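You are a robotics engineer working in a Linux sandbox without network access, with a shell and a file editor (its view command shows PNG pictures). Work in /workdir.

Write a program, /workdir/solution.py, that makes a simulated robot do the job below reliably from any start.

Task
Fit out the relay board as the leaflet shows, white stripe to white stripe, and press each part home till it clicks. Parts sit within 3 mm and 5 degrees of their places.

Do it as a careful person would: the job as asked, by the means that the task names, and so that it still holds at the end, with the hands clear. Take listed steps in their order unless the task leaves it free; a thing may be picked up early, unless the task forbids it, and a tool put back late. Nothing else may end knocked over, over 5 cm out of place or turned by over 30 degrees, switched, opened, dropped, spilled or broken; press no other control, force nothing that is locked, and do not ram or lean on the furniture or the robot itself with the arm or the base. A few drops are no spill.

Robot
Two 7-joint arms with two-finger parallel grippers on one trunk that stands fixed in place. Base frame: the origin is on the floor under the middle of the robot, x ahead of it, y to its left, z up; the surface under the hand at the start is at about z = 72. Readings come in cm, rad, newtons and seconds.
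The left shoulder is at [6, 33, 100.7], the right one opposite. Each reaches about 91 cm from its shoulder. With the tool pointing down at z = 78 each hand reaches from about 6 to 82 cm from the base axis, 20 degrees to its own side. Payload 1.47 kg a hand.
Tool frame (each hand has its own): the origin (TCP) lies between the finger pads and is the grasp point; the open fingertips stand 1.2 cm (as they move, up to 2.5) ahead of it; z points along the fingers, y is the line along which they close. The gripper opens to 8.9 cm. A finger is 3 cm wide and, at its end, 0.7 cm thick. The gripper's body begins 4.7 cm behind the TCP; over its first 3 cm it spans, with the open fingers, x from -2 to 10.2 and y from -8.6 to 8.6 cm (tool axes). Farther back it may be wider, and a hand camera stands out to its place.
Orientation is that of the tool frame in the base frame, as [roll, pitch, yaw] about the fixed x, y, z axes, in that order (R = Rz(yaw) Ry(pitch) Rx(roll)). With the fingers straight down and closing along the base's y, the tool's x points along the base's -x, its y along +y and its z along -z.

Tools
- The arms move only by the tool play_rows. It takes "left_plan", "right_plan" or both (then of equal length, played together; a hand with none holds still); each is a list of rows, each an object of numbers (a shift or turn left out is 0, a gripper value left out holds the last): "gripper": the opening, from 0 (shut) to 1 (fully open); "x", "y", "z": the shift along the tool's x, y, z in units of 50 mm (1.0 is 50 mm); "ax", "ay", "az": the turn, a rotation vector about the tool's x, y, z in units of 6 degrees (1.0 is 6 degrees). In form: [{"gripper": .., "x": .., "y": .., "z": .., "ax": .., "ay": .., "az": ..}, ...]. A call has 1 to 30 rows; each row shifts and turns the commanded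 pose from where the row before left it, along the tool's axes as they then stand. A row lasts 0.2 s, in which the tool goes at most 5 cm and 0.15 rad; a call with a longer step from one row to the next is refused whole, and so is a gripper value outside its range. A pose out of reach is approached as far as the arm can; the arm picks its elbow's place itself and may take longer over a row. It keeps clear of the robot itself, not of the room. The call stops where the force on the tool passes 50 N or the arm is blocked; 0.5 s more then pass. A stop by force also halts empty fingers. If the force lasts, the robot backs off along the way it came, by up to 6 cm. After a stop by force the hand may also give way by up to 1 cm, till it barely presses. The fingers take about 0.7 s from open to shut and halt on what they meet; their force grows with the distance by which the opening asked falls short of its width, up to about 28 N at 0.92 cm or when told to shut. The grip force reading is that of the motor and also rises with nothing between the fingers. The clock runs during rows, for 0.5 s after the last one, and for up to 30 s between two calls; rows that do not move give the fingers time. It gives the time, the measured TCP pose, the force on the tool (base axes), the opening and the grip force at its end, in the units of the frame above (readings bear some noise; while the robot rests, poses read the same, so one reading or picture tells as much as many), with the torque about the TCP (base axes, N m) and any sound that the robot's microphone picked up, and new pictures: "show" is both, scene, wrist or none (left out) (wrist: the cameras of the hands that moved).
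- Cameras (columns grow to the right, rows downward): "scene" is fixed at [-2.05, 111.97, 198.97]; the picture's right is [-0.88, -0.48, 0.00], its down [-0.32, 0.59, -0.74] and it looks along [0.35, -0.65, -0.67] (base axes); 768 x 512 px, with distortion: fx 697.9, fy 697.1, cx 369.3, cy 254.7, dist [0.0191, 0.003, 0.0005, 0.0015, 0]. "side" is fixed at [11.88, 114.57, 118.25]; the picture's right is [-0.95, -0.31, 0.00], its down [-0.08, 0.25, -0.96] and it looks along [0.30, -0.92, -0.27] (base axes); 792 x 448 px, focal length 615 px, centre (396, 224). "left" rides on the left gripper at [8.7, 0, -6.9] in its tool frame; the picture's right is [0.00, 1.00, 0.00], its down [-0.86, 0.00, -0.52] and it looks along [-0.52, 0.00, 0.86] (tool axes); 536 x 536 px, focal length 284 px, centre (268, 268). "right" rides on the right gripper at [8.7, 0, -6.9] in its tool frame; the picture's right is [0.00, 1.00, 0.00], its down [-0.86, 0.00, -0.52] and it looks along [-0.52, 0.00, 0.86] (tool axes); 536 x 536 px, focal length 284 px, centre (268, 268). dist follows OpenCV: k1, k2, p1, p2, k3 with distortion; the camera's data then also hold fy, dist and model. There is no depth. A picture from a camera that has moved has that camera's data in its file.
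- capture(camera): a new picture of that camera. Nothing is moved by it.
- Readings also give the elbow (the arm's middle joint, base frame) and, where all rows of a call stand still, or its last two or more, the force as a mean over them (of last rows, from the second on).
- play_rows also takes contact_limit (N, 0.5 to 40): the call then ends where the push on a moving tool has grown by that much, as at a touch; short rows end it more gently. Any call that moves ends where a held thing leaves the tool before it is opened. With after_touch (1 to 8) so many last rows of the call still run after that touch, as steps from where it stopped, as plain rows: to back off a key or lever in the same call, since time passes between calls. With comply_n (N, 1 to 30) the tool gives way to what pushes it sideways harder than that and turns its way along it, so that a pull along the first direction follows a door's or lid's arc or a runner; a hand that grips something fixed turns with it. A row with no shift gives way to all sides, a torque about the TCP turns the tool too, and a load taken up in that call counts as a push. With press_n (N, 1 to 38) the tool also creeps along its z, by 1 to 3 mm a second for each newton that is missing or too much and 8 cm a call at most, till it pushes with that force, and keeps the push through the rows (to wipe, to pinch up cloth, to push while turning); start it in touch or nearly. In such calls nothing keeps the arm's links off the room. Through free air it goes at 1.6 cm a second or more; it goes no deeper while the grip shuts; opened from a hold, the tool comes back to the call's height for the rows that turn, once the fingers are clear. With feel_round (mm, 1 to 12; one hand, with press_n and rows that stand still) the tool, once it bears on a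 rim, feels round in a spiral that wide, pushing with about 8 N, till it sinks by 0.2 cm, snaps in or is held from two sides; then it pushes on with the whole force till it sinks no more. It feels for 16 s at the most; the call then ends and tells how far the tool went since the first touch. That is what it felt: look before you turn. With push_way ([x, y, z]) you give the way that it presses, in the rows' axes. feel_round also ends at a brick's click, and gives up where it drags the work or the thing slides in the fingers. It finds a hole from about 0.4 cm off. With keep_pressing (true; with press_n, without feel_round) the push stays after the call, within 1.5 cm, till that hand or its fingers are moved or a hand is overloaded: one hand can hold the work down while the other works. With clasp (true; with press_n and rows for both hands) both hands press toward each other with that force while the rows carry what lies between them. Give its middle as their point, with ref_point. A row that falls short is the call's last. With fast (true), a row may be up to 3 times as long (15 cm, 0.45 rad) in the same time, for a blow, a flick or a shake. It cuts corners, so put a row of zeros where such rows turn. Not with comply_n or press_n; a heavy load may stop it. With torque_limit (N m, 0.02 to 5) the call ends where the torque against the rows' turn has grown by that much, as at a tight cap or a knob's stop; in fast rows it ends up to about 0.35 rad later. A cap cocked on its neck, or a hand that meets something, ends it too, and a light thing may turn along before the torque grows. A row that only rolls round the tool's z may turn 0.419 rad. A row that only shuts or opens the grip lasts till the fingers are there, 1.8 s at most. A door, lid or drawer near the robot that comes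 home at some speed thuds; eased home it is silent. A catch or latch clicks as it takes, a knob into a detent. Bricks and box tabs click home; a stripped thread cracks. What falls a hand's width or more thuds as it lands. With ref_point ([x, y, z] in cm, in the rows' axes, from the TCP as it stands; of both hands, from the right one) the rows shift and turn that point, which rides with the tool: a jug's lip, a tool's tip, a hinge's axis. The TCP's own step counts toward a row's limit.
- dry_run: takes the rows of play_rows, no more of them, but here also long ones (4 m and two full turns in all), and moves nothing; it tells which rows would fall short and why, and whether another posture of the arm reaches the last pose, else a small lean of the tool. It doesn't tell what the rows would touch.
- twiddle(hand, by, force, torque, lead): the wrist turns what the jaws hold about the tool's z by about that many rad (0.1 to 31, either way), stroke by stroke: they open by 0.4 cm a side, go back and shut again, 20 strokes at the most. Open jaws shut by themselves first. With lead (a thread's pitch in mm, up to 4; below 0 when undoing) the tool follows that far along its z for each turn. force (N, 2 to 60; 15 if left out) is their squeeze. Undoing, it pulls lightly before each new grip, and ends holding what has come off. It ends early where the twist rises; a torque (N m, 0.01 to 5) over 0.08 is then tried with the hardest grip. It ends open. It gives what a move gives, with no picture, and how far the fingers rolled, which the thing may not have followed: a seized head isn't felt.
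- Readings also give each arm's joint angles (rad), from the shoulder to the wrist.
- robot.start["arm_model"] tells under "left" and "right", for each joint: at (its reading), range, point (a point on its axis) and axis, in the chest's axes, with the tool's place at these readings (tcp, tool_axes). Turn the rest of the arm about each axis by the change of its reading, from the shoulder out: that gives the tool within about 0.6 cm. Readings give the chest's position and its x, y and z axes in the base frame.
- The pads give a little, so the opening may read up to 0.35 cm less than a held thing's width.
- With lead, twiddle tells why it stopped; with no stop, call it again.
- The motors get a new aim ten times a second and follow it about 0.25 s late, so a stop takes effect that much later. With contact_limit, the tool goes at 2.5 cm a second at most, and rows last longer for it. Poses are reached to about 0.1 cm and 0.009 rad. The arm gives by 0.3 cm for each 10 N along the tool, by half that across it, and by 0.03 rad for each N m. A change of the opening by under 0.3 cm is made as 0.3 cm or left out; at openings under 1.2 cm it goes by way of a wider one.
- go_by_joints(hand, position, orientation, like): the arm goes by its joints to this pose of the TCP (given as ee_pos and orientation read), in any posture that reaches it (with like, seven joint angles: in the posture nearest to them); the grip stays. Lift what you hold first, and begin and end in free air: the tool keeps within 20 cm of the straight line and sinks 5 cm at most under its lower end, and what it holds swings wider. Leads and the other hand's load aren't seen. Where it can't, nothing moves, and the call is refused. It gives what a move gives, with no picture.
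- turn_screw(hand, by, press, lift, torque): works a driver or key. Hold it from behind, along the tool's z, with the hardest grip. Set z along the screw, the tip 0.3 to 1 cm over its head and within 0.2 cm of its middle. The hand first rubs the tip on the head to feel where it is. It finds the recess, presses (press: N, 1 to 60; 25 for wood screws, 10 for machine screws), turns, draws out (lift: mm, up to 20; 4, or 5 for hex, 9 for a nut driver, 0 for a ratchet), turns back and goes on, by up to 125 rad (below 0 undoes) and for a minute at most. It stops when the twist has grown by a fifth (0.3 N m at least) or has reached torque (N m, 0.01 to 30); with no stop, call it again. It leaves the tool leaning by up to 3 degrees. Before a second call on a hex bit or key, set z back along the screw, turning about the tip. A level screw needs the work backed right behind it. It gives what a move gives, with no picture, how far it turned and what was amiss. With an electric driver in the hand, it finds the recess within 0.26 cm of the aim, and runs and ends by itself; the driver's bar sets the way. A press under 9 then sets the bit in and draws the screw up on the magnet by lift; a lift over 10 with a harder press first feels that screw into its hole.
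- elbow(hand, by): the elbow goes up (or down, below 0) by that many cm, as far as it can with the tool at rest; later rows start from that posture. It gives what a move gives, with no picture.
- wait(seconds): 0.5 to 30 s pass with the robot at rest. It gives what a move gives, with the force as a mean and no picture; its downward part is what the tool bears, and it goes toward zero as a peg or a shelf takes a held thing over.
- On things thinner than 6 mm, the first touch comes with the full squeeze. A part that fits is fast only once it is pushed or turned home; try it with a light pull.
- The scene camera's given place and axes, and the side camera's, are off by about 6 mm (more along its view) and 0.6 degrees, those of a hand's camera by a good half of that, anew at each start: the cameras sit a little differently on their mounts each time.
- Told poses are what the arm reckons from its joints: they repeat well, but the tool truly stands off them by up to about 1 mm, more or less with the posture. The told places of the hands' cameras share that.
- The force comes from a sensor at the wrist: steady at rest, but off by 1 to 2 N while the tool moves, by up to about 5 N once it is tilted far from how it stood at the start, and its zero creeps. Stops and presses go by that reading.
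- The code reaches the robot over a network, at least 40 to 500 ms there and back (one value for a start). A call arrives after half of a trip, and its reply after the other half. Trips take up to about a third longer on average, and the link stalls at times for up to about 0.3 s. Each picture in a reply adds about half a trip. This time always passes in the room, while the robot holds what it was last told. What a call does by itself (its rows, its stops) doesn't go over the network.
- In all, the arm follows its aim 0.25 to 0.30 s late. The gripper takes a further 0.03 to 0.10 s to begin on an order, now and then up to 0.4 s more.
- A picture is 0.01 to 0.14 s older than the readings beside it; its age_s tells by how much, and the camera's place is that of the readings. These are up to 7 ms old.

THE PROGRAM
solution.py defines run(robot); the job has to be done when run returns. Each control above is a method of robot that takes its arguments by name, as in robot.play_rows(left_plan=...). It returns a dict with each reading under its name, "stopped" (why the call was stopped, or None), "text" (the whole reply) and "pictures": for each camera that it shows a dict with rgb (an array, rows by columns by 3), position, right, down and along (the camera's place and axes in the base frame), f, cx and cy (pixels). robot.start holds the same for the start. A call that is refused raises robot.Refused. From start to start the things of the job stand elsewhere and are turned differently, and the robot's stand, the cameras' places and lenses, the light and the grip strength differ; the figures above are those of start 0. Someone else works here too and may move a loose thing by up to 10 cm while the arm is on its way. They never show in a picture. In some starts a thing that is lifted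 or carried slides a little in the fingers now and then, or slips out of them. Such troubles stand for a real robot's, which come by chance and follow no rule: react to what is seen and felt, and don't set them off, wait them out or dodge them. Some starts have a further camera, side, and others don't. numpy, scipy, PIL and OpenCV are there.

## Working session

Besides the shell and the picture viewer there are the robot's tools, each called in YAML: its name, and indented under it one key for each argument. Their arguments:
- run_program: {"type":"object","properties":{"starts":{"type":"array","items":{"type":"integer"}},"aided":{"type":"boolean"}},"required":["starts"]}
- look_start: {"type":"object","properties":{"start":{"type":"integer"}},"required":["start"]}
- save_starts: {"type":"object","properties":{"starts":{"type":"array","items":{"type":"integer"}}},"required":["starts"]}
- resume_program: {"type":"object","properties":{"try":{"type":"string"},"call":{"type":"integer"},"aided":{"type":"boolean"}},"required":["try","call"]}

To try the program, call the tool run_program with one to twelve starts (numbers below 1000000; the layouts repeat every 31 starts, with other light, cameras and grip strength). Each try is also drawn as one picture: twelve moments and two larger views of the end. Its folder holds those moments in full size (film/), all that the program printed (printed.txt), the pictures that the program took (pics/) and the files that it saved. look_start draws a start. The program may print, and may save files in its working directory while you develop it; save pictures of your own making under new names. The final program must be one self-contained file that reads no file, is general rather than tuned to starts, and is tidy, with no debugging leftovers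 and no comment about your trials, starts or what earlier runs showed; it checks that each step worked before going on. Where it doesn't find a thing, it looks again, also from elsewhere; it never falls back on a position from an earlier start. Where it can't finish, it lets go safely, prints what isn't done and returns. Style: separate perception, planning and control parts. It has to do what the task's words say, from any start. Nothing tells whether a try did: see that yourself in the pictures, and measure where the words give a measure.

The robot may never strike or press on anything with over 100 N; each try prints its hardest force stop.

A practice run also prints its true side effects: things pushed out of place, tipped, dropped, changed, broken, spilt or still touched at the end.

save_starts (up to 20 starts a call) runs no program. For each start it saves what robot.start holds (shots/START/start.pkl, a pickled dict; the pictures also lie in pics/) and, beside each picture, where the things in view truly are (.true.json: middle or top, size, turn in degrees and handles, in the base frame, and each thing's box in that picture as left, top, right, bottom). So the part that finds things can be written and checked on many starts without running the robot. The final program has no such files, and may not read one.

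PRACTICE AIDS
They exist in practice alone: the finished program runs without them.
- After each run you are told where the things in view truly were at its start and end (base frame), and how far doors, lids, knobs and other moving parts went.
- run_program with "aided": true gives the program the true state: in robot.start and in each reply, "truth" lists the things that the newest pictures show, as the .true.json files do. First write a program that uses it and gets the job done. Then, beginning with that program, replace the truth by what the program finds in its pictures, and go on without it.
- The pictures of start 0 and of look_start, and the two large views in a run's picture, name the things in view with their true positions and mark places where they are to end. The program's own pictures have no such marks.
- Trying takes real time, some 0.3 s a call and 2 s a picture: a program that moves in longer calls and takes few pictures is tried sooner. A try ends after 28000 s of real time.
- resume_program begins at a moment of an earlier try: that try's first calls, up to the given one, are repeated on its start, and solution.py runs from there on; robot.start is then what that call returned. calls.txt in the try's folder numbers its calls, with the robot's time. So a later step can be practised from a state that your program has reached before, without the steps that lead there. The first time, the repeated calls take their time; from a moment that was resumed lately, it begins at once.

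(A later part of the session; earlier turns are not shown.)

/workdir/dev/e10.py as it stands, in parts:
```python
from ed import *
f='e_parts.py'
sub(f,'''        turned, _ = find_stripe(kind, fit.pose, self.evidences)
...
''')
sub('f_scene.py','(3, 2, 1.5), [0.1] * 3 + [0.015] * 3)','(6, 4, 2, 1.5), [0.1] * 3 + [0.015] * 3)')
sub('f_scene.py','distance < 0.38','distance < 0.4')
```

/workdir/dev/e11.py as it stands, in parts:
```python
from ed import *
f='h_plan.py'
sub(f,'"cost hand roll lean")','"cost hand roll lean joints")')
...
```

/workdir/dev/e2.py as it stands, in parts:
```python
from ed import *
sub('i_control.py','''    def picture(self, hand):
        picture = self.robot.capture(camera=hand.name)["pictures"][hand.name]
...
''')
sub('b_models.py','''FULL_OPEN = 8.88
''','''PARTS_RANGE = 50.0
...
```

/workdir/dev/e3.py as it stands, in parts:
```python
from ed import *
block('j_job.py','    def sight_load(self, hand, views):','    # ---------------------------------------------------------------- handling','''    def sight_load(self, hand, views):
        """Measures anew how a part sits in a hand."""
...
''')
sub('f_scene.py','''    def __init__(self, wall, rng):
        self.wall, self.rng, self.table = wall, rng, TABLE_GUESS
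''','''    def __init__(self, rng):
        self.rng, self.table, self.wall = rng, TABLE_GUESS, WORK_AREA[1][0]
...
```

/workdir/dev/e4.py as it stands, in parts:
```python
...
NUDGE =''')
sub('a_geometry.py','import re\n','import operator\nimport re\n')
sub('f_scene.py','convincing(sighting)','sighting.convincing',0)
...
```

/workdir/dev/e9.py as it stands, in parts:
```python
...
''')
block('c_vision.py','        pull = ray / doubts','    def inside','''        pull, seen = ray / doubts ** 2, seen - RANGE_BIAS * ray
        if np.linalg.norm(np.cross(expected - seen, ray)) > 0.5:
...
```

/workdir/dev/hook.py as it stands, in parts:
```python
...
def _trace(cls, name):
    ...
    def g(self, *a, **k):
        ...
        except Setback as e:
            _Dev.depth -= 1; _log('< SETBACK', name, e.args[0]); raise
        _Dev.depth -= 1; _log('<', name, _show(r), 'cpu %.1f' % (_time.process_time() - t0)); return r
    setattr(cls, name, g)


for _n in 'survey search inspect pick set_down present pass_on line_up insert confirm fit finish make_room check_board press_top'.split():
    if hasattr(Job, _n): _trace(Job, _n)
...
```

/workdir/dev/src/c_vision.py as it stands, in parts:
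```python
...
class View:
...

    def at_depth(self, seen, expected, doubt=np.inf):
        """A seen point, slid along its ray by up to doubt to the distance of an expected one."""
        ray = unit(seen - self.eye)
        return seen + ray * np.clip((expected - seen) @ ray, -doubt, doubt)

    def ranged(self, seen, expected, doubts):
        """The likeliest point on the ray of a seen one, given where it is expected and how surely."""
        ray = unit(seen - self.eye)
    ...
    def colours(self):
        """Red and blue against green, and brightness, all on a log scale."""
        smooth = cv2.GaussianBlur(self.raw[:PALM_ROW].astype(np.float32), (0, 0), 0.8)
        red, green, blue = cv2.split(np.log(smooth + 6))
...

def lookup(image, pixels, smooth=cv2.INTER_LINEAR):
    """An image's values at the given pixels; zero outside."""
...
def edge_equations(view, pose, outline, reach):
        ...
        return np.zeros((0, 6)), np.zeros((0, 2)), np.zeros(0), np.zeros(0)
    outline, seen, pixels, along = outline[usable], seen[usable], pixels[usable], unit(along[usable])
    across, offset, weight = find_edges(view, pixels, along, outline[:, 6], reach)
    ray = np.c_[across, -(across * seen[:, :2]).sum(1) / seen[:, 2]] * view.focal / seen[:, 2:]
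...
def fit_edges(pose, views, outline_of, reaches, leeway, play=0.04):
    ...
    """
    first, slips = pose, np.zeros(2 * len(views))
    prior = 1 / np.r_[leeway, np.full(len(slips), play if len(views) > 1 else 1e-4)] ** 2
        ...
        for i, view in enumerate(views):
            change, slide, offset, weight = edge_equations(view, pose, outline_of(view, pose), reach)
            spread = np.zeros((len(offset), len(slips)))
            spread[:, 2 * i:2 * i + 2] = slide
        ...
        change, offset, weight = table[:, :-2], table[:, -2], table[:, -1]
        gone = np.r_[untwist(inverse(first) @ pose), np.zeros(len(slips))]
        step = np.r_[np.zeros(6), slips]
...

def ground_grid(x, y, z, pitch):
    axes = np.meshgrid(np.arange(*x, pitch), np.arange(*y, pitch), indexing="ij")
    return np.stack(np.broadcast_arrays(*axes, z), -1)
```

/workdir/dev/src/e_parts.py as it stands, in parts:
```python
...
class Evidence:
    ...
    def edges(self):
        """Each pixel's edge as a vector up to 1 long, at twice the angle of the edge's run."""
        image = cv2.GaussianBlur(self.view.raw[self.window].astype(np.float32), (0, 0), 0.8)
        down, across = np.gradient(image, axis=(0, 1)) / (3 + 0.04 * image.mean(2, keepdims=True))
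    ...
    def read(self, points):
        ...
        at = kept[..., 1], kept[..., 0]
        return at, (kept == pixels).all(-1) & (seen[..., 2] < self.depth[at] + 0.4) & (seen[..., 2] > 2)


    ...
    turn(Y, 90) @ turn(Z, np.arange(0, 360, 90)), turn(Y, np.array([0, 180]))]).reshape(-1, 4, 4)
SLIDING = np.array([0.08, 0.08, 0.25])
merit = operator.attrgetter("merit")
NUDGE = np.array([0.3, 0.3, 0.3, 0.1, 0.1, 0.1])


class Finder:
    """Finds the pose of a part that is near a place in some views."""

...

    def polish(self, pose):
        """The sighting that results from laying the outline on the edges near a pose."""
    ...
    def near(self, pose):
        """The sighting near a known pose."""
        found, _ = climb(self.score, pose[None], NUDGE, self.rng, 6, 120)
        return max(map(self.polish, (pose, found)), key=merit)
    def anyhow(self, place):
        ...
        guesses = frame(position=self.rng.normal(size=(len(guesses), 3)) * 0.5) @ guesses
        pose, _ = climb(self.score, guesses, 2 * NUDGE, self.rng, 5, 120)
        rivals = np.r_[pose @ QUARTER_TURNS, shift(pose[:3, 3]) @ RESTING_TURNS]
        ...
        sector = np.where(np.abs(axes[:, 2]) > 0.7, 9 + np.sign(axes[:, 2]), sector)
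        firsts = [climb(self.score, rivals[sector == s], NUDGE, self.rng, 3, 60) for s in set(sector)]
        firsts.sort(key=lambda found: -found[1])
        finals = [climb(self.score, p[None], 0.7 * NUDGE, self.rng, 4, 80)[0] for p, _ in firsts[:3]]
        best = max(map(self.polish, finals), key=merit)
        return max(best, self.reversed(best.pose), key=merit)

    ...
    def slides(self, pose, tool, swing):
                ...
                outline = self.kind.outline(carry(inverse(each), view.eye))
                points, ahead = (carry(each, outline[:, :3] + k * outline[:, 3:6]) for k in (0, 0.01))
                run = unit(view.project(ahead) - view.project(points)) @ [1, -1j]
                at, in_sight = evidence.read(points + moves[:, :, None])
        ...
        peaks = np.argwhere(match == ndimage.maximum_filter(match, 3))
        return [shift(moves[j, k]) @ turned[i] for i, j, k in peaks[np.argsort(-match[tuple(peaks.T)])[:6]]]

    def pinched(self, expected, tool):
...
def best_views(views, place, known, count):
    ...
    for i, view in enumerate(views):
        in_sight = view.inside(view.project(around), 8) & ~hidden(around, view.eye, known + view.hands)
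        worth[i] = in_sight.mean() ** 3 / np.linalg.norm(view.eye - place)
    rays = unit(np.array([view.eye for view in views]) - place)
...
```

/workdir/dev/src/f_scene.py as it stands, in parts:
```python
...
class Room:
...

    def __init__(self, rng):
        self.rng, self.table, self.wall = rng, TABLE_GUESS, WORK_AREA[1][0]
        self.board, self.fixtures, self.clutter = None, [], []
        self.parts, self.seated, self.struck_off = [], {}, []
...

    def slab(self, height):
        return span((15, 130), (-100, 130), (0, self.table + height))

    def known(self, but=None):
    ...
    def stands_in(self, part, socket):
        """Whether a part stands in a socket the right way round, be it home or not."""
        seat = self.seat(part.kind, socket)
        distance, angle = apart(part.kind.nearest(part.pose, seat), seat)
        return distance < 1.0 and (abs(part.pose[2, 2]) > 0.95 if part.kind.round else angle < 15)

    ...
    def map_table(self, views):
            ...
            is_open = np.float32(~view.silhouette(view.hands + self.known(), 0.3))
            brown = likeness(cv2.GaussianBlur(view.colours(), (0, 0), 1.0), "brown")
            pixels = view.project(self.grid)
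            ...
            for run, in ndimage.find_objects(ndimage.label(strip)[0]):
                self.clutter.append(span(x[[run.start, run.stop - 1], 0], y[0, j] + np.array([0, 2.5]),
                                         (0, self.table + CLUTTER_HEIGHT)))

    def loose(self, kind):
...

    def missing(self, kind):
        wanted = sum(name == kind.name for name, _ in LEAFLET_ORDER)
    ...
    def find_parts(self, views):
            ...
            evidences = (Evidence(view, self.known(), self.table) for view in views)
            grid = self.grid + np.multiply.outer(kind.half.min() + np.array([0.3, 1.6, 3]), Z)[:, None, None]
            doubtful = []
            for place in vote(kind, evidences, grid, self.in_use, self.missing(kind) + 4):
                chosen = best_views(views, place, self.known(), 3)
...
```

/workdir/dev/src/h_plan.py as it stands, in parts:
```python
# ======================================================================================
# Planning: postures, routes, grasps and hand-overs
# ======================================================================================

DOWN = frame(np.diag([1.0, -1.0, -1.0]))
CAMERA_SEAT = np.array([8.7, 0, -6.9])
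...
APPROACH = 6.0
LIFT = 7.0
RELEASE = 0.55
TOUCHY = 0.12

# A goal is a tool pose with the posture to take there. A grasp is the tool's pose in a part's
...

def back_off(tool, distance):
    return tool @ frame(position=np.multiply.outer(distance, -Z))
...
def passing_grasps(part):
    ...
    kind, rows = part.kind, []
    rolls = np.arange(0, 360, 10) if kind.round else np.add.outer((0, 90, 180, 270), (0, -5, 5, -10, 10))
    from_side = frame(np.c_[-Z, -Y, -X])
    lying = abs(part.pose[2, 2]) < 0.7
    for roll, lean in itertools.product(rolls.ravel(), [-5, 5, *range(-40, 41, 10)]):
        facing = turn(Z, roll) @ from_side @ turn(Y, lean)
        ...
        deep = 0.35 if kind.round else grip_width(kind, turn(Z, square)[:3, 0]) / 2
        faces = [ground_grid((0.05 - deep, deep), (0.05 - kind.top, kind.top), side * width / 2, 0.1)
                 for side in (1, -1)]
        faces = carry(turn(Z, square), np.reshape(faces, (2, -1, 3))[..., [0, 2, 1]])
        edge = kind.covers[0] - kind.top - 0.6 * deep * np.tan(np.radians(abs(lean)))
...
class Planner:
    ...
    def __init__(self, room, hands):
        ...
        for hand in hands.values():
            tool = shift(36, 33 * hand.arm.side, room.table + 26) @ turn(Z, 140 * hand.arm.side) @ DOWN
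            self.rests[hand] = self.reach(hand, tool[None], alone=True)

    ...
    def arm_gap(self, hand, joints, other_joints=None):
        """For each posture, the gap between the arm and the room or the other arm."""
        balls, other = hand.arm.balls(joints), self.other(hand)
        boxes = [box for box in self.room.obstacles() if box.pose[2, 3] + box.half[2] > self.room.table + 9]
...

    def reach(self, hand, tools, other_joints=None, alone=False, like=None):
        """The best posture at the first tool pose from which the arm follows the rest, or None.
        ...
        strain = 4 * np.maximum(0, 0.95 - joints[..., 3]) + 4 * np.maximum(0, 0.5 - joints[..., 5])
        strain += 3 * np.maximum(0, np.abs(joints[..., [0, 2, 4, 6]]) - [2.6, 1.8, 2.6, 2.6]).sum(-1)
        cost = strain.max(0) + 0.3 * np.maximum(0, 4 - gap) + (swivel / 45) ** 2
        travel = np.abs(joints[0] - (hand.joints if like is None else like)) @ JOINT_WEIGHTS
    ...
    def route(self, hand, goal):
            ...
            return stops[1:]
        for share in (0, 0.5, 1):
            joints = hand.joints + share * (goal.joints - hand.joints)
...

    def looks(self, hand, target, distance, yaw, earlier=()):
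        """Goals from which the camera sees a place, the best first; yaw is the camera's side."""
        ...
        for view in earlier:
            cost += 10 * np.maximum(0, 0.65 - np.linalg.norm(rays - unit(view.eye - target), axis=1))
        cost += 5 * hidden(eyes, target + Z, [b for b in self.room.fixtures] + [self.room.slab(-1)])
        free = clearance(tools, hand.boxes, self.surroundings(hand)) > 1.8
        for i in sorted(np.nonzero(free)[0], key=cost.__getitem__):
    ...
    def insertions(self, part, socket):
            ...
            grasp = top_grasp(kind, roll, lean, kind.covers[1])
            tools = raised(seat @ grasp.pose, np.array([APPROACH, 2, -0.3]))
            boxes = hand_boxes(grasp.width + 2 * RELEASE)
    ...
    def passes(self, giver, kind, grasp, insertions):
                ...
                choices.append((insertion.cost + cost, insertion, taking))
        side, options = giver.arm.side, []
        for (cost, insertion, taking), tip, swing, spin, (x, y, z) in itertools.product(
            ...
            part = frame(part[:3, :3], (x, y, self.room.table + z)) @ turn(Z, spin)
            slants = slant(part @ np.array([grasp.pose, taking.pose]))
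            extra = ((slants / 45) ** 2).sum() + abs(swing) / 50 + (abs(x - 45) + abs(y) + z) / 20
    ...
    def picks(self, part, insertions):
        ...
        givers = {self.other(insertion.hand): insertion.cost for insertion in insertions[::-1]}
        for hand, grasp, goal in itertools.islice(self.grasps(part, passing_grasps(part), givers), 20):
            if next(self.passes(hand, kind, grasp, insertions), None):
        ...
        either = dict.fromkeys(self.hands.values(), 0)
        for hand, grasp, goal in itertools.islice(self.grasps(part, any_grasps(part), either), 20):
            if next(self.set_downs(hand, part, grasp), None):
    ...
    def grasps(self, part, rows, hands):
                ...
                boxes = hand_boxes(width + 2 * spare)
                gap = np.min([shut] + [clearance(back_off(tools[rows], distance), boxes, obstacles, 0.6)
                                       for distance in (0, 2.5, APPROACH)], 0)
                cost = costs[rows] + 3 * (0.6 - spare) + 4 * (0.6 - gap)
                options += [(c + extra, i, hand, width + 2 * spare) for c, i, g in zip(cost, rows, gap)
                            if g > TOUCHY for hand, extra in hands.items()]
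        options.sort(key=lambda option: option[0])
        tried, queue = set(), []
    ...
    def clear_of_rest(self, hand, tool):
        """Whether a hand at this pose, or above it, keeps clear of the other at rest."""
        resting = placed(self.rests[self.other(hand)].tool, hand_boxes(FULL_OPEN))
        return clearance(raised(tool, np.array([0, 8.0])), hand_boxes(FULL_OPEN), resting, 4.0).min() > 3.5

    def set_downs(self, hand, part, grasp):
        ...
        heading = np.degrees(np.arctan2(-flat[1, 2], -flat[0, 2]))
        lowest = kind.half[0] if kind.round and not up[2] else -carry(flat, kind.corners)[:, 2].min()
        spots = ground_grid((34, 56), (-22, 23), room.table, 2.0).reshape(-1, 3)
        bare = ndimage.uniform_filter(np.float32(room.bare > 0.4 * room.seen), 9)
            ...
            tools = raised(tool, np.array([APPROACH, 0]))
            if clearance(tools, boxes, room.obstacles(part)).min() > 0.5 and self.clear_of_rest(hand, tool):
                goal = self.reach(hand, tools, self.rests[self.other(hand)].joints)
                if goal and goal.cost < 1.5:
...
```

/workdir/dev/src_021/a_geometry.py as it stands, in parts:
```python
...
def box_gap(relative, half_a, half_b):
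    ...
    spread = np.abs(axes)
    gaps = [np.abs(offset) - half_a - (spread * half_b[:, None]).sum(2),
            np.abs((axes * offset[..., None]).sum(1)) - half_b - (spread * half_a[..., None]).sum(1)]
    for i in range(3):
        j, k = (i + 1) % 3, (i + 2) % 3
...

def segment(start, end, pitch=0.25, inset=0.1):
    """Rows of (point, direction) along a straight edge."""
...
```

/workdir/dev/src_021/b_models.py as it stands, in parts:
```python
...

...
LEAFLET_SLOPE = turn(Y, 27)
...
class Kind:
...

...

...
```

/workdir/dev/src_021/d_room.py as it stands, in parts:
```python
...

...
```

```bash
cd /workdir/dev; cp -r src src_e11; cat > e12.py <<'EOF'
from ed import *
f='a_geometry.py'
sub(f,'''    gaps = [np.abs(offset) - half_a - (spread * half_b[:, None]).sum(2),
            np.abs((axes * offset[..., None]).sum(1)) - half_b - (spread * half_a[..., None]).sum(1)]
''','''    offset_b = (axes * offset[..., None]).sum(1)
    gaps = [np.abs(offset) - half_a - (spread * half_b[:, None]).sum(2),
            np.abs(offset_b) - half_b - (spread * half_a[..., None]).sum(1)]
''')
f='b_models.py'
sub(f,'''        self.blades = [span((a - dx, a + dx), (b - dy, b + dy), (-self.top - BLADE_LENGTH, -self.top),
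                            "part") for a, b, dx, dy in blades]
''','''        below = (-self.top - BLADE_LENGTH, -self.top)
        self.blades = [span((a - dx, a + dx), (b - dy, b + dy), below, "part")
                       for a, b, dx, dy in blades]
''')
sub(f,'''                self.add_skin(carry(box.pose, grid), side * np.eye(3)[axis], area / len(grid), paint)
''','''                normal = side * np.eye(3)[axis]
                self.add_skin(carry(box.pose, grid), normal, area / len(grid), paint)
''')
sub(f,'''        facet = [radius * np.cos(np.pi / 16), radius * np.sin(np.pi / 16), top]
        self.hull = [Box(turn(Z, angle), np.array(facet), "part") for angle in np.arange(0, 180, 22.5)]
''','''        facet = np.array([radius * np.cos(np.pi / 16), radius * np.sin(np.pi / 16), top])
        self.hull = [Box(turn(Z, angle), facet, "part") for angle in np.arange(0, 180, 22.5)]
''')
sub(f,'''((radius, -top, 0), (radius - chamfer, top - chamfer, 0), (disc, top, 1)):''','''((radius, -top, 0), (radius - chamfer, top - chamfer, 0),
                              (disc, top, 1)):''')
sub(f,'''((0.4 * radius, -top, 0.2), (0.8 * radius, -top, 0.39), (radius, top, 0.15)):''','''((0.4 * radius, -top, 0.2), (0.8 * radius, -top, 0.39),
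                              (radius, top, 0.15)):''')
sub(f,'''        self.stripe = np.concatenate([np.c_[radius * out + z * top * Z, out] for z in (-0.6, 0, 0.6)]
                                     + [np.c_[(radius + disc) / 2 * out + top * Z, unit(out / 3 + Z)]])
''','''        on_side = [np.c_[radius * out + z * top * Z, out] for z in (-0.6, 0, 0.6)]
        on_top = np.c_[(radius + disc) / 2 * out + top * Z, unit(out / 3 + Z)]
        self.stripe = np.concatenate(on_side + [on_top])
''')
sub(f,'''"""The pose, or its twin if the part has no stripe and that is nearer to what is expected."""''','''"""The pose or, for a part without a stripe, its twin if that is more as expected."""''')
sub(f,'''(0, -0.6, 0.04, 0.25)], stripe=27, chamfer=0.06, disc=1.175))}''','''(0, -0.6, 0.04, 0.25)],
         stripe=27, chamfer=0.06, disc=1.175))}''')
sub(f,'''    much of the body the pads take at the pin end and at the top.
''','''    much of the body the pads take at the pin end and at the top. From these follow the hull that
    has to keep clear, and the edges, the coloured skin and the stripe that pictures show.
''')
f='c_vision.py'
sub(f,'''# ======================================================================================


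PALM_ROW = 450
''','''# ======================================================================================

# From this row down, a wrist picture shows the hand's own body.
PALM_ROW = 450
''')
sub(f,'''    def at_depth(self, seen, expected, doubt=np.inf):
        """A seen point, slid along its ray by up to doubt to the distance of an expected one."""
        ray = unit(seen - self.eye)
        return seen + ray * np.clip((expected - seen) @ ray, -doubt, doubt)
''','''    def at_depth(self, seen, expected):
        """A seen point, slid along its ray to the distance of an expected one."""
        ray = unit(seen - self.eye)
        return seen + ray * ((expected - seen) @ ray)
''')
sub(f,'''"""The likeliest point on the ray of a seen one, given where it is expected and how surely."""''','''"""The likeliest point on a seen one's ray, given where it is expected and how surely."""''')
sub(f,'''    outline, seen, pixels, along = outline[usable], seen[usable], pixels[usable], unit(along[usable])
''','''    outline, seen, pixels, along = (each[usable] for each in (outline, seen, pixels, unit(along)))
''')
sub(f,'''            change, slide, offset, weight = edge_equations(view, pose, outline_of(view, pose), reach)
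''','''            outline = outline_of(view, pose)
            change, slide, offset, weight = edge_equations(view, pose, outline, reach)
''')
sub(f,'''def ground_grid(x, y, z, pitch):
    axes = np.meshgrid(np.arange(*x, pitch), np.arange(*y, pitch), indexing="ij")
    return np.stack(np.broadcast_arrays(*axes, z), -1)
''','')
s=open('src/'+f).read().rstrip('\n')+'\n';open('src/'+f,'w').write(s)
sub('a_geometry.py','''def segment(start''','''def ground_grid(x, y, z, pitch):
    """A level grid of points between the given limits."""
    axes = np.meshgrid(np.arange(*x, pitch), np.arange(*y, pitch), indexing="ij")
    return np.stack(np.broadcast_arrays(*axes, z), -1)


def segment(start''')
f='d_room.py'
sub(f,'''        around = [cv2.GaussianBlur(layer, (0, 0), 4 * blur) for layer in (bright * is_open, is_open)]
        brighter = np.clip(2 * (bright - around[0] / (around[1] + 1e-3)), -1, 1)
        cues.append(cv2.GaussianBlur(np.dstack([green * is_open, brighter * is_open]), (0, 0), blur))
''','''        around = blurred(bright * is_open, 4 * blur) / (blurred(is_open, 4 * blur) + 1e-3)
        brighter = np.clip(2 * (bright - around), -1, 1)
        cues.append(blurred(np.dstack([green * is_open, brighter * is_open]), blur))
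''')
sub('c_vision.py','''def lookup(image''','''def blurred(image, width):
    return cv2.GaussianBlur(image, (0, 0), width)


def lookup(image''')
sub('c_vision.py','cv2.GaussianBlur(self.raw[:PALM_ROW].astype(np.float32), (0, 0), 0.8)','blurred(self.raw[:PALM_ROW].astype(np.float32), 0.8)')
sub('e_parts.py','cv2.GaussianBlur(self.view.raw[self.window].astype(np.float32), (0, 0), 0.8)','blurred(self.view.raw[self.window].astype(np.float32), 0.8)')
sub('f_scene.py','cv2.GaussianBlur(view.colours(), (0, 0), 1.0)','blurred(view.colours(), 1.0)')
sub(f,'''        return shift(x[:3]) @ turn(Z, np.degrees(x[3])), dict(zip(cameras, twist(x[4:].reshape(-1, 6))))
''','''        mounts = dict(zip(cameras, twist(x[4:].reshape(-1, 6))))
        return shift(x[:3]) @ turn(Z, np.degrees(x[3])), mounts
''')
sub(f,'''                tops = view.project(carry(fit.pose, np.array([(x - 1.2, y - 1, 0) for x, y in SOCKETS.values()])))
''','''                tops = view.project(carry(fit.pose, GREY_SPOTS))
''')
sub('b_models.py','''

# The holders' and''','''
GREY_SPOTS = np.array([(x - 1.2, y - 1, 0) for x, y in SOCKETS.values()])

# The holders' and''')
sub(f,'''def board_pattern():
''','''def board_pattern():
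    """The green board with its grey sockets and their white stripes."""
''')
f='e_parts.py'
sub(f,'''        return at, (kept == pixels).all(-1) & (seen[..., 2] < self.depth[at] + 0.4) & (seen[..., 2] > 2)
''','''        in_front = (seen[..., 2] > 2) & (seen[..., 2] < self.depth[at] + 0.4)
        return at, in_front & (kept == pixels).all(-1)
''')
sub(f,'''        firsts = [climb(self.score, rivals[sector == s], NUDGE, self.rng, 3, 60) for s in set(sector)]
        firsts.sort(key=lambda found: -found[1])
        finals = [climb(self.score, p[None], 0.7 * NUDGE, self.rng, 4, 80)[0] for p, _ in firsts[:3]]
        best = max(map(self.polish, finals), key=merit)
''','''        firsts = [self.improve(rivals[sector == each], 1, 3, 60) for each in set(sector)]
        firsts.sort(key=lambda found: -found[1])
        finals = [self.improve(first[None], 0.7, 4, 80)[0] for first, _ in firsts[:3]]
        best = max(map(self.polish, finals), key=merit)
''')
sub(f,'found, _ = climb(self.score, pose[None], NUDGE, self.rng, 6, 120)','found, _ = self.improve(pose[None], 1, 6, 120)')
sub(f,'pose, _ = climb(self.score, guesses, 2 * NUDGE, self.rng, 5, 120)','pose, _ = self.improve(guesses, 2, 5, 120)')
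sub(f,'''    def polish(self''','''    def improve(self, guesses, nudges, rounds, size):
        return climb(self.score, guesses, nudges * NUDGE, self.rng, rounds, size)

    def polish(self''')
sub(f,'''                points, ahead = (carry(each, outline[:, :3] + k * outline[:, 3:6]) for k in (0, 0.01))
''','''                points = carry(each, outline[:, :3])
                ahead = carry(each, outline[:, :3] + 0.01 * outline[:, 3:6])
''')
sub(f,'''        return [shift(moves[j, k]) @ turned[i] for i, j, k in peaks[np.argsort(-match[tuple(peaks.T)])[:6]]]
''','''        highest = peaks[np.argsort(-match[tuple(peaks.T)])[:6]]
        return [shift(moves[j, k]) @ turned[i] for i, j, k in highest]
''')
sub(f,'''        in_sight = view.inside(view.project(around), 8) & ~hidden(around, view.eye, known + view.hands)
''','''        in_sight = ~hidden(around, view.eye, known + view.hands)
        in_sight &= view.inside(view.project(around), 8)
''')
sub(f,'''SLIDING = np.array([0.08, 0.08, 0.25])
merit = operator.attrgetter("merit")
NUDGE = np.array([0.3, 0.3, 0.3, 0.1, 0.1, 0.1])
''','''NUDGE = np.array([0.3, 0.3, 0.3, 0.1, 0.1, 0.1])
# How far a held part is likely to be from where it is expected, in the base's axes.
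SLIDING = np.array([0.08, 0.08, 0.25])
merit = operator.attrgetter("merit")
''')
f='f_scene.py'
sub(f,'''        seat = self.seat(part.kind, socket)
        fit = fit_part(part.kind, seat, views, self.known(part), (6, 4, 2, 1.5), [0.1] * 3 + [0.015] * 3)
''','''        seat, leeway = self.seat(part.kind, socket), [0.1] * 3 + [0.015] * 3
        fit = fit_part(part.kind, seat, views, self.known(part), (6, 4, 2, 1.5), leeway)
''')
sub(f,'''                self.clutter.append(span(x[[run.start, run.stop - 1], 0], y[0, j] + np.array([0, 2.5]),
                                         (0, self.table + CLUTTER_HEIGHT)))
''','''                along, across = x[[run.start, run.stop - 1], 0], (y[0, j], y[0, j] + 2.5)
                self.clutter.append(span(along, across, (0, self.table + CLUTTER_HEIGHT)))
''')
sub(f,'''            grid = self.grid + np.multiply.outer(kind.half.min() + np.array([0.3, 1.6, 3]), Z)[:, None, None]
            doubtful = []
''','''            heights = kind.half.min() + np.array([0.3, 1.6, 3])
            grid, doubtful = self.grid + np.multiply.outer(heights, Z)[:, None, None], []
''')
sub(f,'''    def __init__(self, rng):
        self.rng, self.table, self.wall = rng, TABLE_GUESS, WORK_AREA[1][0]
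''','''    def __init__(self, wall, rng):
        self.rng, self.table, self.wall = rng, TABLE_GUESS, wall
''')
sub(f,'''    def slab(self, height):
''','''    def slab(self, height):
        """The table and the space above it, up to a height."""
''')
f='g_arm.py'
sub(f,'''            rise, fall = (np.arccos(np.clip((a * a + length ** 2 - b * b) / (2 * a * length), -1, 1))
                          for a, b in ((upper, fore), (fore, upper)))
            rise = rise + np.arctan2(UPPER_ARM[0], UPPER_ARM[2])
            fall = fall + np.arctan2(-FOREARM[0], FOREARM[2])
''','''            rise = corner(upper, length, fore) + np.arctan2(UPPER_ARM[0], UPPER_ARM[2])
            fall = corner(fore, length, upper) + np.arctan2(-FOREARM[0], FOREARM[2])
''')
sub(f,'''class Arm:''','''def corner(a, b, opposite):
    """The angle between two sides of a triangle."""
    return np.arccos(np.clip((a * a + b * b - opposite * opposite) / (2 * a * b), -1, 1))


class Arm:''')
f='h_plan.py'
sub(f,'''    rolls = np.arange(0, 360, 10) if kind.round else np.add.outer((0, 90, 180, 270), (0, -5, 5, -10, 10))
''','''    near_square = np.add.outer((0, 90, 180, 270), (0, -5, 5, -10, 10)).ravel()
    rolls = range(0, 360, 10) if kind.round else near_square
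''')
sub(f,'rolls.ravel(), [-5','rolls, [-5')
sub(f,'''        faces = [ground_grid((0.05 - deep, deep), (0.05 - kind.top, kind.top), side * width / 2, 0.1)
                 for side in (1, -1)]
''','''        faces = [ground_grid((0.05 - deep, deep), (0.05 - kind.top, kind.top), side, 0.1)
                 for side in (width / 2, -width / 2)]
''')
sub(f,'''            tool = shift(36, 33 * hand.arm.side, room.table + 26) @ turn(Z, 140 * hand.arm.side) @ DOWN
''','''            side = hand.arm.side
            tool = shift(36, 33 * side, room.table + 26) @ turn(Z, 140 * side) @ DOWN
''')
block(f,'''        balls, other = hand.arm.balls(joints), self.other(hand)''','''    def reach(''','''        balls, other, room = hand.arm.balls(joints), self.other(hand), self.room
        tall = [box for box in room.obstacles() if box.pose[2, 3] + box.half[2] > room.table + 9]
        gaps = [box_distance(box, balls) for box in tall + [room.slab(4)]]
        if other_joints is not None:
            to_balls = np.linalg.norm(balls[..., None, :] - other.arm.balls(other_joints), axis=-1)
            other_hand = placed(other.arm.tool(other_joints), other.boxes)
            gaps += [(to_balls - BALLS[:, 4]).min(-1) - 2]
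            gaps += [box_distance(box, balls) - 1 for box in other_hand]
        return (np.min(gaps, 0) - BALLS[:, 4]).min(-1)

''')
sub(f,'''        strain += 3 * np.maximum(0, np.abs(joints[..., [0, 2, 4, 6]]) - [2.6, 1.8, 2.6, 2.6]).sum(-1)
''','''        strain += 3 * np.maximum(0, np.abs(joints[..., ::2]) - [2.6, 1.8, 2.6, 2.6]).sum(-1)
''')
block(f,'''        for share in (0, 0.5, 1):''','''    def looks(''','''        stops += self.detours(hand, goal)
        vias = range(2, len(stops))
        paths = [(0, *some, 1) for count in (1, 2) for some in itertools.permutations(vias, count)]
        paths.sort(key=lambda path: len(path) + np.abs(np.diff(np.take(stops, path, 0).T)).sum())
        for path in paths:
            if all(clear(i, j) for i, j in zip(path, path[1:])):
                return [stops[i] for i in path[1:]]
        return None

    def detours(self, hand, goal):
        """Postures with the hand higher and nearer to the robot than on its way to a goal."""
        for share in (0, 0.5, 1):
            joints = hand.joints + share * (goal.joints - hand.joints)
            tool = hand.arm.tool(joints)
            inward = unit((hand.arm.shoulder + 30 * X - tool[:3, 3]) * [1, 0.5, 0])
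            moves = np.array([(0, 5), (6, 5), (4, 12), (14, 10), (24, 14)]) @ [inward, Z]
            for postures, valid in zip(*hand.arm.solve(frame(position=moves) @ tool)):
                if valid.any():
                    postures = postures[valid]
                    cost = np.abs(postures - joints).sum(1)
                    cost += np.maximum(0, 3 - self.arm_gap(hand, postures, self.other(hand).joints))
                    yield postures[cost.argmin()]

''')
sub(f,'''            cost += 10 * np.maximum(0, 0.65 - np.linalg.norm(rays - unit(view.eye - target), axis=1))
        cost += 5 * hidden(eyes, target + Z, [b for b in self.room.fixtures] + [self.room.slab(-1)])
''','''            newness = np.linalg.norm(rays - unit(view.eye - target), axis=1)
            cost += 10 * np.maximum(0, 0.65 - newness)
        cost += 5 * hidden(eyes, target + Z, self.room.fixtures + [self.room.slab(-1)])
''')
block(f,'''        side, options = giver.arm.side, []''','''            slants = slant(part''','''        choices.sort(key=lambda choice: choice[0])
        side, options = giver.arm.side, []
        for (cost, insertion, taking), tip, swing, spin, (x, y, z) in itertools.product(
                choices[:5], (25, 35, 45, 55, 65), (0, 25, -25), (0, 25, -25), MEETING_PLACES):
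            facing = turn(Z, swing) @ turn(X, -side * tip) @ turn(Z, 90 * side) @ DOWN
            part = facing @ inverse(grasp.pose)
            part = frame(part[:3, :3], (x, y, self.room.table + z)) @ turn(Z, spin)
''')
sub(f,'''TOUCHY = 0.12
''','''LEAST_GAP = 0.12
MEETING_PLACES = [(45, 0, 10), (45, 0, 13), (51, 0, 13), (39, 0, 11), (45, 8, 12), (45, -8, 12)]
''')
sub(f,'TOUCHY','LEAST_GAP',0)
sub(f,'''        for hand, grasp, goal in itertools.islice(self.grasps(part, passing_grasps(part), givers), 20):''','''        for hand, grasp, goal in first(20, self.grasps(part, passing_grasps(part), givers)):''')
sub(f,'itertools.islice(self.grasps(part, any_grasps(part), either), 20)','first(20, self.grasps(part, any_grasps(part), either))')
sub(f,'''def back_off(tool''','''def first(count, options):
    return itertools.islice(options, count)


def back_off(tool''')
sub('e_parts.py','''[self.improve(first[None], 0.7, 4, 80)[0] for first, _ in firsts[:3]]''','''[self.improve(found[None], 0.7, 4, 80)[0] for found, _ in firsts[:3]]''')
sub('c_vision.py','first, slips = pose,','start, slips = pose,')
sub('c_vision.py','inverse(first) @ pose','inverse(start) @ pose')
sub('g_arm.py','''    first = np.arctan2(sign * rotation[..., 1, 2], sign * rotation[..., 0, 2])
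    last = np.arctan2(sign * rotation[..., 2, 1], -sign * rotation[..., 2, 0])
    return np.stack([first, sign * np.arccos(np.clip(rotation[..., 2, 2], -1, 1)), last], -1)''','''    return np.stack([np.arctan2(sign * rotation[..., 1, 2], sign * rotation[..., 0, 2]),
                     sign * np.arccos(np.clip(rotation[..., 2, 2], -1, 1)),
                     np.arctan2(sign * rotation[..., 2, 1], -sign * rotation[..., 2, 0])], -1)''')
sub(f,'''                gap = np.min([shut] + [clearance(back_off(tools[rows], distance), boxes, obstacles, 0.6)
                                       for distance in (0, 2.5, APPROACH)], 0)
                cost = costs[rows] + 3 * (0.6 - spare) + 4 * (0.6 - gap)
                options += [(c + extra, i, hand, width + 2 * spare) for c, i, g in zip(cost, rows, gap)
                            if g > LEAST_GAP for hand, extra in hands.items()]
''','''                way = [back_off(tools[rows], distance) for distance in (0, 2.5, APPROACH)]
                gap = np.min([shut] + [clearance(stage, boxes, obstacles, 0.6) for stage in way], 0)
                cost, free = costs[rows] + 3 * (0.6 - spare) + 4 * (0.6 - gap), gap > LEAST_GAP
                options += [(own + extra, i, hand, width + 2 * spare)
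                            for own, i in zip(cost[free], rows[free]) for hand, extra in hands.items()]
'''.replace('''for own, i in zip(cost[free], rows[free]) for hand, extra in hands.items()]''','''for own, i in zip(cost[free], rows[free])
                            for hand, extra in hands.items()]'''))
sub(f,'''        resting = placed(self.rests[self.other(hand)].tool, hand_boxes(FULL_OPEN))
        return clearance(raised(tool, np.array([0, 8.0])), hand_boxes(FULL_OPEN), resting, 4.0).min() > 3.5
''','''        boxes = hand_boxes(FULL_OPEN)
        resting = placed(self.rests[self.other(hand)].tool, boxes)
        return clearance(raised(tool, np.array([0, 8.0])), boxes, resting, 4.0).min() > 3.5
''')
sub(f,'''        lowest = kind.half[0] if kind.round and not up[2] else -carry(flat, kind.corners)[:, 2].min()
''','''        on_round_side = kind.round and not up[2]
        lowest = kind.half[0] if on_round_side else -carry(flat, kind.corners)[:, 2].min()
''')
sub(f,'''            if clearance(tools, boxes, room.obstacles(part)).min() > 0.5 and self.clear_of_rest(hand, tool):
''','''            free = clearance(tools, boxes, room.obstacles(part)).min() > 0.5
            if free and self.clear_of_rest(hand, tool):
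''')
f='j_job.py'
sub(f,'''((-3, 4, 0), 15, 21), ((-2, 4, 0), -90, 24)]''','''((-3, 4, 0), 15, 21),
               ((-2, 4, 0), -90, 24)]''')
sub(f,'''CLOSE_LOOKS = [((x, y, -2), yaw, 24) for x, y in ((-24, 8), (-20, 30), (0, 34), (12, 20), (-2, 18), (4, 5))
               for yaw in (140, -140)]''','''CLOSE_LOOKS = [((x, y, -2), yaw, 24)
               for x, y in ((-24, 8), (-20, 30), (0, 34), (12, 20), (-2, 18), (4, 5))
               for yaw in (140, -140)]''')
sub(f,'''        self.room = Room(np.random.default_rng(0))
        self.planner = Planner(self.room, self.rig.hands)
        right = self.rig.hands["right"]
        self.room.wall = (right.arm.balls(right.joints)[:, 1] - BALLS[:, 4]).min() - 0.3
''','''        # Till the wall on the right has been seen, the arm keeps within the room that it has now.
        right = self.rig.hands["right"]
        wall = (right.arm.balls(right.joints)[:, 1] - BALLS[:, 4]).min() - 0.3
        self.room = Room(wall, np.random.default_rng(0))
        self.planner = Planner(self.room, self.rig.hands)
''')
sub(f,'''        room.check_parts(views, [other for other in room.parts
                                 if other is not part and np.linalg.norm(other.place - part.place) < 9])
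''','''        room.check_parts(views, room.around(part.place, 9, part))
''')
sub('f_scene.py','''    def missing(self''','''    def around(self, place, reach, but):
        """The loose parts near a place."""
        return [part for part in self.parts if part.state == "loose" and part is not but
                and np.linalg.norm(part.place - place) < reach]

    def missing(self''')
sub(f,'''        others = [other for other in self.room.parts if other.state == "loose"
                  and other is not part and np.linalg.norm(other.place - place) < 8]
        if others:
            other = min(others, key=lambda other: np.linalg.norm(other.place - place) + other.failures)
''','''        others = self.room.around(place, 8, part)
        if others:
            other = min(others, key=lambda each: np.linalg.norm(each.place - place) + each.failures)
''')
sub(f,'''        pose = self.room.finder(part.kind, expected[:3, 3], views, part).pinched(expected, hand.tool)
''','''        finder = self.room.finder(part.kind, expected[:3, 3], views, part)
        pose = finder.pinched(expected, hand.tool)
''')
sub(f,'''            if grasp and apart(back_off(giver.load_pose @ grasp.pose, APPROACH), taker.tool)[1] < 22:
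''','''            if grasp and apart(giver.load_pose @ grasp.pose, taker.tool)[1] < 22:
''')
sub(f,'''        if self.rig.slide(hand, raised(seat @ hand.load.grasp.pose, HOVER), step=1.5, contact_limit=6):
''','''        hover = raised(seat @ hand.load.grasp.pose, HOVER)
        if self.rig.slide(hand, hover, step=1.5, contact_limit=6):
''')
sub(f,'''        mouth, seen = (carry(board, np.r_[SOCKETS[socket], 0]) for board in (self.room.board, fit.pose))
''','''        middle = np.r_[SOCKETS[socket], 0]
        mouth, seen = carry(self.room.board, middle), carry(fit.pose, middle)
''')
sub(f,'''        tools = raised(self.room.seat(part.kind, socket) @ grasp.pose, np.array([APPROACH, 2, -0.3]))
''','''        tools = raised(self.room.seat(part.kind, socket) @ grasp.pose, WAY_IN)
''')
sub('h_plan.py','np.array([APPROACH, 2, -0.3])','WAY_IN')
sub('h_plan.py','''LIFT = 7.0
''','''WAY_IN = np.array([APPROACH, 2, -0.3])
LIFT = 7.0
''')
sub(f,'''        part = min(room.loose(kind), key=lambda part: (not room.stands_in(part, socket), part.failures))
''','''        part = min(room.loose(kind),
                   key=lambda each: (not room.stands_in(each, socket), each.failures))
''')
import re
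s=open('src/'+f).read()
s=re.sub(r'itertools\.islice\((.*), (\d+)\):',r'first(\2, \1):',s)
s=s.replace('board, first = self.seek_board()','board, overview = self.seek_board()').replace('[first]','[overview]')
open('src/'+f,'w').write(s)
EOF
python e12.py; awk 'length>100{print FILENAME":"FNR": "$0}' src/*.py; grep -n "first" src/*.py | grep -v '"""' ; python build.py; python -c "import sol"
```

```text
src/e_parts.py:229:        firsts = [self.improve(rivals[sector == each], 1, 3, 60) for each in set(sector)]
src/e_parts.py:230:        firsts.sort(key=lambda found: -found[1])
src/e_parts.py:231:        finals = [self.improve(found[None], 0.7, 4, 80)[0] for found, _ in firsts[:3]]
src/h_plan.py:25:def first(count, options):
src/h_plan.py:324:        for hand, grasp, goal in first(20, self.grasps(part, passing_grasps(part), givers)):
src/h_plan.py:328:        for hand, grasp, goal in first(20, self.grasps(part, any_grasps(part), either)):
src/j_job.py:69:        for goal in first(4, self.planner.looks(hand, target, distance, yaw, earlier)):
src/j_job.py:171:        for plan in first(6, self.planner.picks(part, insertions)):
src/j_job.py:211:        for goal in first(6, self.planner.set_downs(hand, part, hand.load.grasp)):
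src/j_job.py:229:        for plan in first(8, self.planner.passes(giver, part.kind, grasp, insertions)):
```

```bash
cd /workdir/dev; cat > e13.py <<'EOF'
from ed import *
sub('f_scene.py','''    def __init__(self, wall, rng):
        self.rng, self.table, self.wall = rng, TABLE_GUESS, wall
''','''    def __init__(self, rng):
        self.rng, self.table, self.wall = rng, TABLE_GUESS, WORK_AREA[1][0]
''')
f='j_job.py'
block(f,'''        # Till the wall''','''        self.other, self.last_seen''','''        self.room = Room(np.random.default_rng(0))
        self.planner = Planner(self.room, self.rig.hands)
        # Till the wall on the right has been seen, the arm keeps within the room that it has now.
        right = self.rig.hands["right"]
        self.room.wall = (right.arm.balls(right.joints)[:, 1] - BALLS[:, 4]).min() - 0.3
''')
sub('i_control.py','''    """The hands can't get at a place; the arguments are a text, the part at hand and the place."""
''','''    """The hands can't get at a place that they need to reach for a part."""

    def __init__(self, text, part, place):
        super().__init__(text)
        self.part, self.place = part, place
''')
sub(f,'''                    self.make_room(*blocked)
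''','''                    self.make_room(blocked.part, blocked.place)
''')
sub(f,'''            except Setback as setback:
                print(f"{socket}: {setback.args[0]}")
                blocked = setback.args[1:] if isinstance(setback, Blocked) else None
                if isinstance(setback, Lost):
                    return
''','''            except Exception as trouble:
                print(f"{socket}: {trouble}")
                blocked = trouble if isinstance(trouble, Blocked) else None
                if isinstance(trouble, Lost):
                    return
''')
block(f,'''    def fit_rest(self):''',None,'''    def fit_rest(self):
        """Fits, in the leaflet's order, the parts that aren't yet home."""
        for name, socket in LEAFLET_ORDER:
            if socket not in self.room.seated:
                self.fit(KINDS[name], socket)

    def finish(self):
        """Lays down what the hands still hold and takes them out of the way."""
        self.recover()
        for hand in self.hands:
            self.park(hand)


def persist(step):
    """Runs a step till it goes through, three times at most; False if it never does."""
    for _ in range(3):
        try:
            step()
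            return True
        except Exception as trouble:
            print(trouble)
    return False


def run(robot):
    job = Job(robot)
    if persist(job.survey):
        for step in (job.fit_rest, job.check_board, job.fit_rest):
            persist(step)
    persist(job.finish)
    for name, socket in LEAFLET_ORDER:
        if socket not in job.room.seated:
            print(f"Not done: {name} into {socket}")
    if len(job.room.seated) == len(LEAFLET_ORDER):
        print("All parts are pressed home.")
''')
s=open('hook.py').read()
s=s.replace('''            _Dev.depth -= 1; _log('< SETBACK', name, e.args[0]); raise
''','''            _Dev.depth -= 1; _log('< SETBACK', name, e.args[0]); raise
        except Exception:
            _Dev.depth -= 1; _log('< CRASH', _tb.format_exc()); print('CRASH', _tb.format_exc()[-400:]); raise
''').replace("'survey search","'attempt recover survey search")
open('hook.py','w').write(s)
EOF
python e13.py; cat sb.sh; cat replay.py; python build.py dev; python -c "import sol"
```

```text
#!/bin/bash
grep "SETBACK\|REFUSED\|50 N\|looks_home.*False" ../runs/$1_start*/log.txt | sed 's/..\/runs\///; s/log.txt://; s/  */ /g' | awk '{k=$1 $2} k!=p{print} {p=k}' | cut -c1-150; python summ.py $1
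"""replay(run, stop): re-executes a run's program on its recorded replies; returns (module, frames)."""
import pickle,sys,types,os,glob,cv2,numpy as np
class Stop(BaseException): pass
RUN=[None]
def start_of(C):
    import json
    st=dict(C[0][2])
    if 'pictures' in st: st['pictures']={c:dict(p,rgb=cv2.imdecode(p['rgb'],1)) for c,p in st['pictures'].items()}
    else: st['pictures']=pickle.load(open('/workdir/shots/%s/start.pkl'%RUN[0].split('start')[1],'rb'))['pictures']
    return st
class Fake:
    class Refused(Exception): pass
    def __init__(s,C,stop): s.C=C;s.i=1;s.n=0;s.stop=stop;s.start=start_of(C)
    def __getattr__(s,name):
        def call(**kw):
            if s.n>=s.stop or s.i>=len(s.C): raise Stop
            n,k,r=s.C[s.i];s.i+=1
            if n!=name: print('DIVERGED at',s.n,n,name);raise Stop
            if isinstance(r,str): raise s.Refused(r)
            s.n+=1
            if r.get('pictures'): r=dict(r,pictures={c:dict(p,rgb=cv2.imdecode(p['rgb'],1)) for c,p in r['pictures'].items()})
            return r
        return call
def replay(run,stop=1e9,new=False,patch=None):
    d='/workdir/runs/'+run;RUN[0]=run
    C=pickle.load(open(d+'/calls.pkl','rb'))
    src=open('/workdir/dev/sol.py').read()+open('/workdir/dev/hook.py').read() if new else open(d+'/solution.py').read()
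    m=types.ModuleType('m');sys.modules['m']=m;exec(compile(src,'m','exec'),m.__dict__)
    if patch: patch(m)
    os.makedirs('/tmp/rp',exist_ok=True);cwd=os.getcwd();os.chdir('/tmp/rp');frames={}
    try: m.run(Fake(C,stop),False)
    except Stop:
        tb=sys.exc_info()[2]
        while tb: frames[tb.tb_frame.f_code.co_name]=dict(tb.tb_frame.f_locals);tb=tb.tb_next
    os.chdir(cwd)
    return m,frames
def upgrade(m,job,*extra):
    """Swaps in the current source for the replayed objects."""
    import subprocess;subprocess.run([sys.executable,'/workdir/dev/build.py'])
    old=m.KINDS;dev=m._Dev
    exec(compile(open('/workdir/dev/sol.py').read(),'m','exec'),m.__dict__)
    for o in (job,job.room,job.planner,job.rig,*job.hands,*[h.arm for h in job.hands],*job.room.parts,*extra): o.__class__=getattr(m,type(o).__name__)
    for p in job.room.parts: p.kind=m.KINDS[p.kind.name]
    job.other=job.planner.other
```

```bash
cd /workdir/dev; cat > t24.py <<'EOF'
import sys,glob,pickle,types,os,numpy as np
from replay import *
def calls(srcdir,run):
    C=pickle.load(open('/workdir/runs/'+run+'/calls.pkl','rb'));RUN[0]=run
    src=''.join(open(f).read().rstrip('\n')+'\n\n\n' for f in sorted(glob.glob(srcdir+'/*.py')))
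    m=types.ModuleType('m');sys.modules['m']=m;exec(compile(src,'m','exec'),m.__dict__)
    out=[]
    class F(Fake):
        def __getattr__(s,name):
            f=Fake.__getattr__(s,name)
            def g(**kw): out.append((name,kw));return f(**kw)
            return g
    try: m.run(F(C,1e9))
    except Stop: pass
    return out
def flat(x):
    if isinstance(x,dict): return [v for k in sorted(x) for v in flat(x[k])]
    if isinstance(x,(list,tuple)): return [v for y in x for v in flat(y)]
    return [x] if not isinstance(x,str) else []
run=sys.argv[1]
a=calls('src_e11',run);b=calls('src',run)
d=[np.abs(np.array(flat(x[1]),float)-flat(y[1])).max(initial=0) if len(flat(x[1]))==len(flat(y[1])) else 99 for x,y in zip(a,b)]
print(len(a),len(b),max(d))
EOF
(timeout 500 python t24.py 022_start38 | tail -5) & (timeout 500 python t24.py 022_start43 | tail -5); wait
```

```text
DIVERGED at 188 play_rows go_by_joints
MAIN: the red relay slipped out of the left hand
COIL 3: the right arm didn't get where it was sent: None
DIVERGED at 188 play_rows go_by_joints
189 189 0.0
DIVERGED at 300 play_rows go_by_joints
DIVERGED at 300 play_rows go_by_joints
302 302 0.0
```

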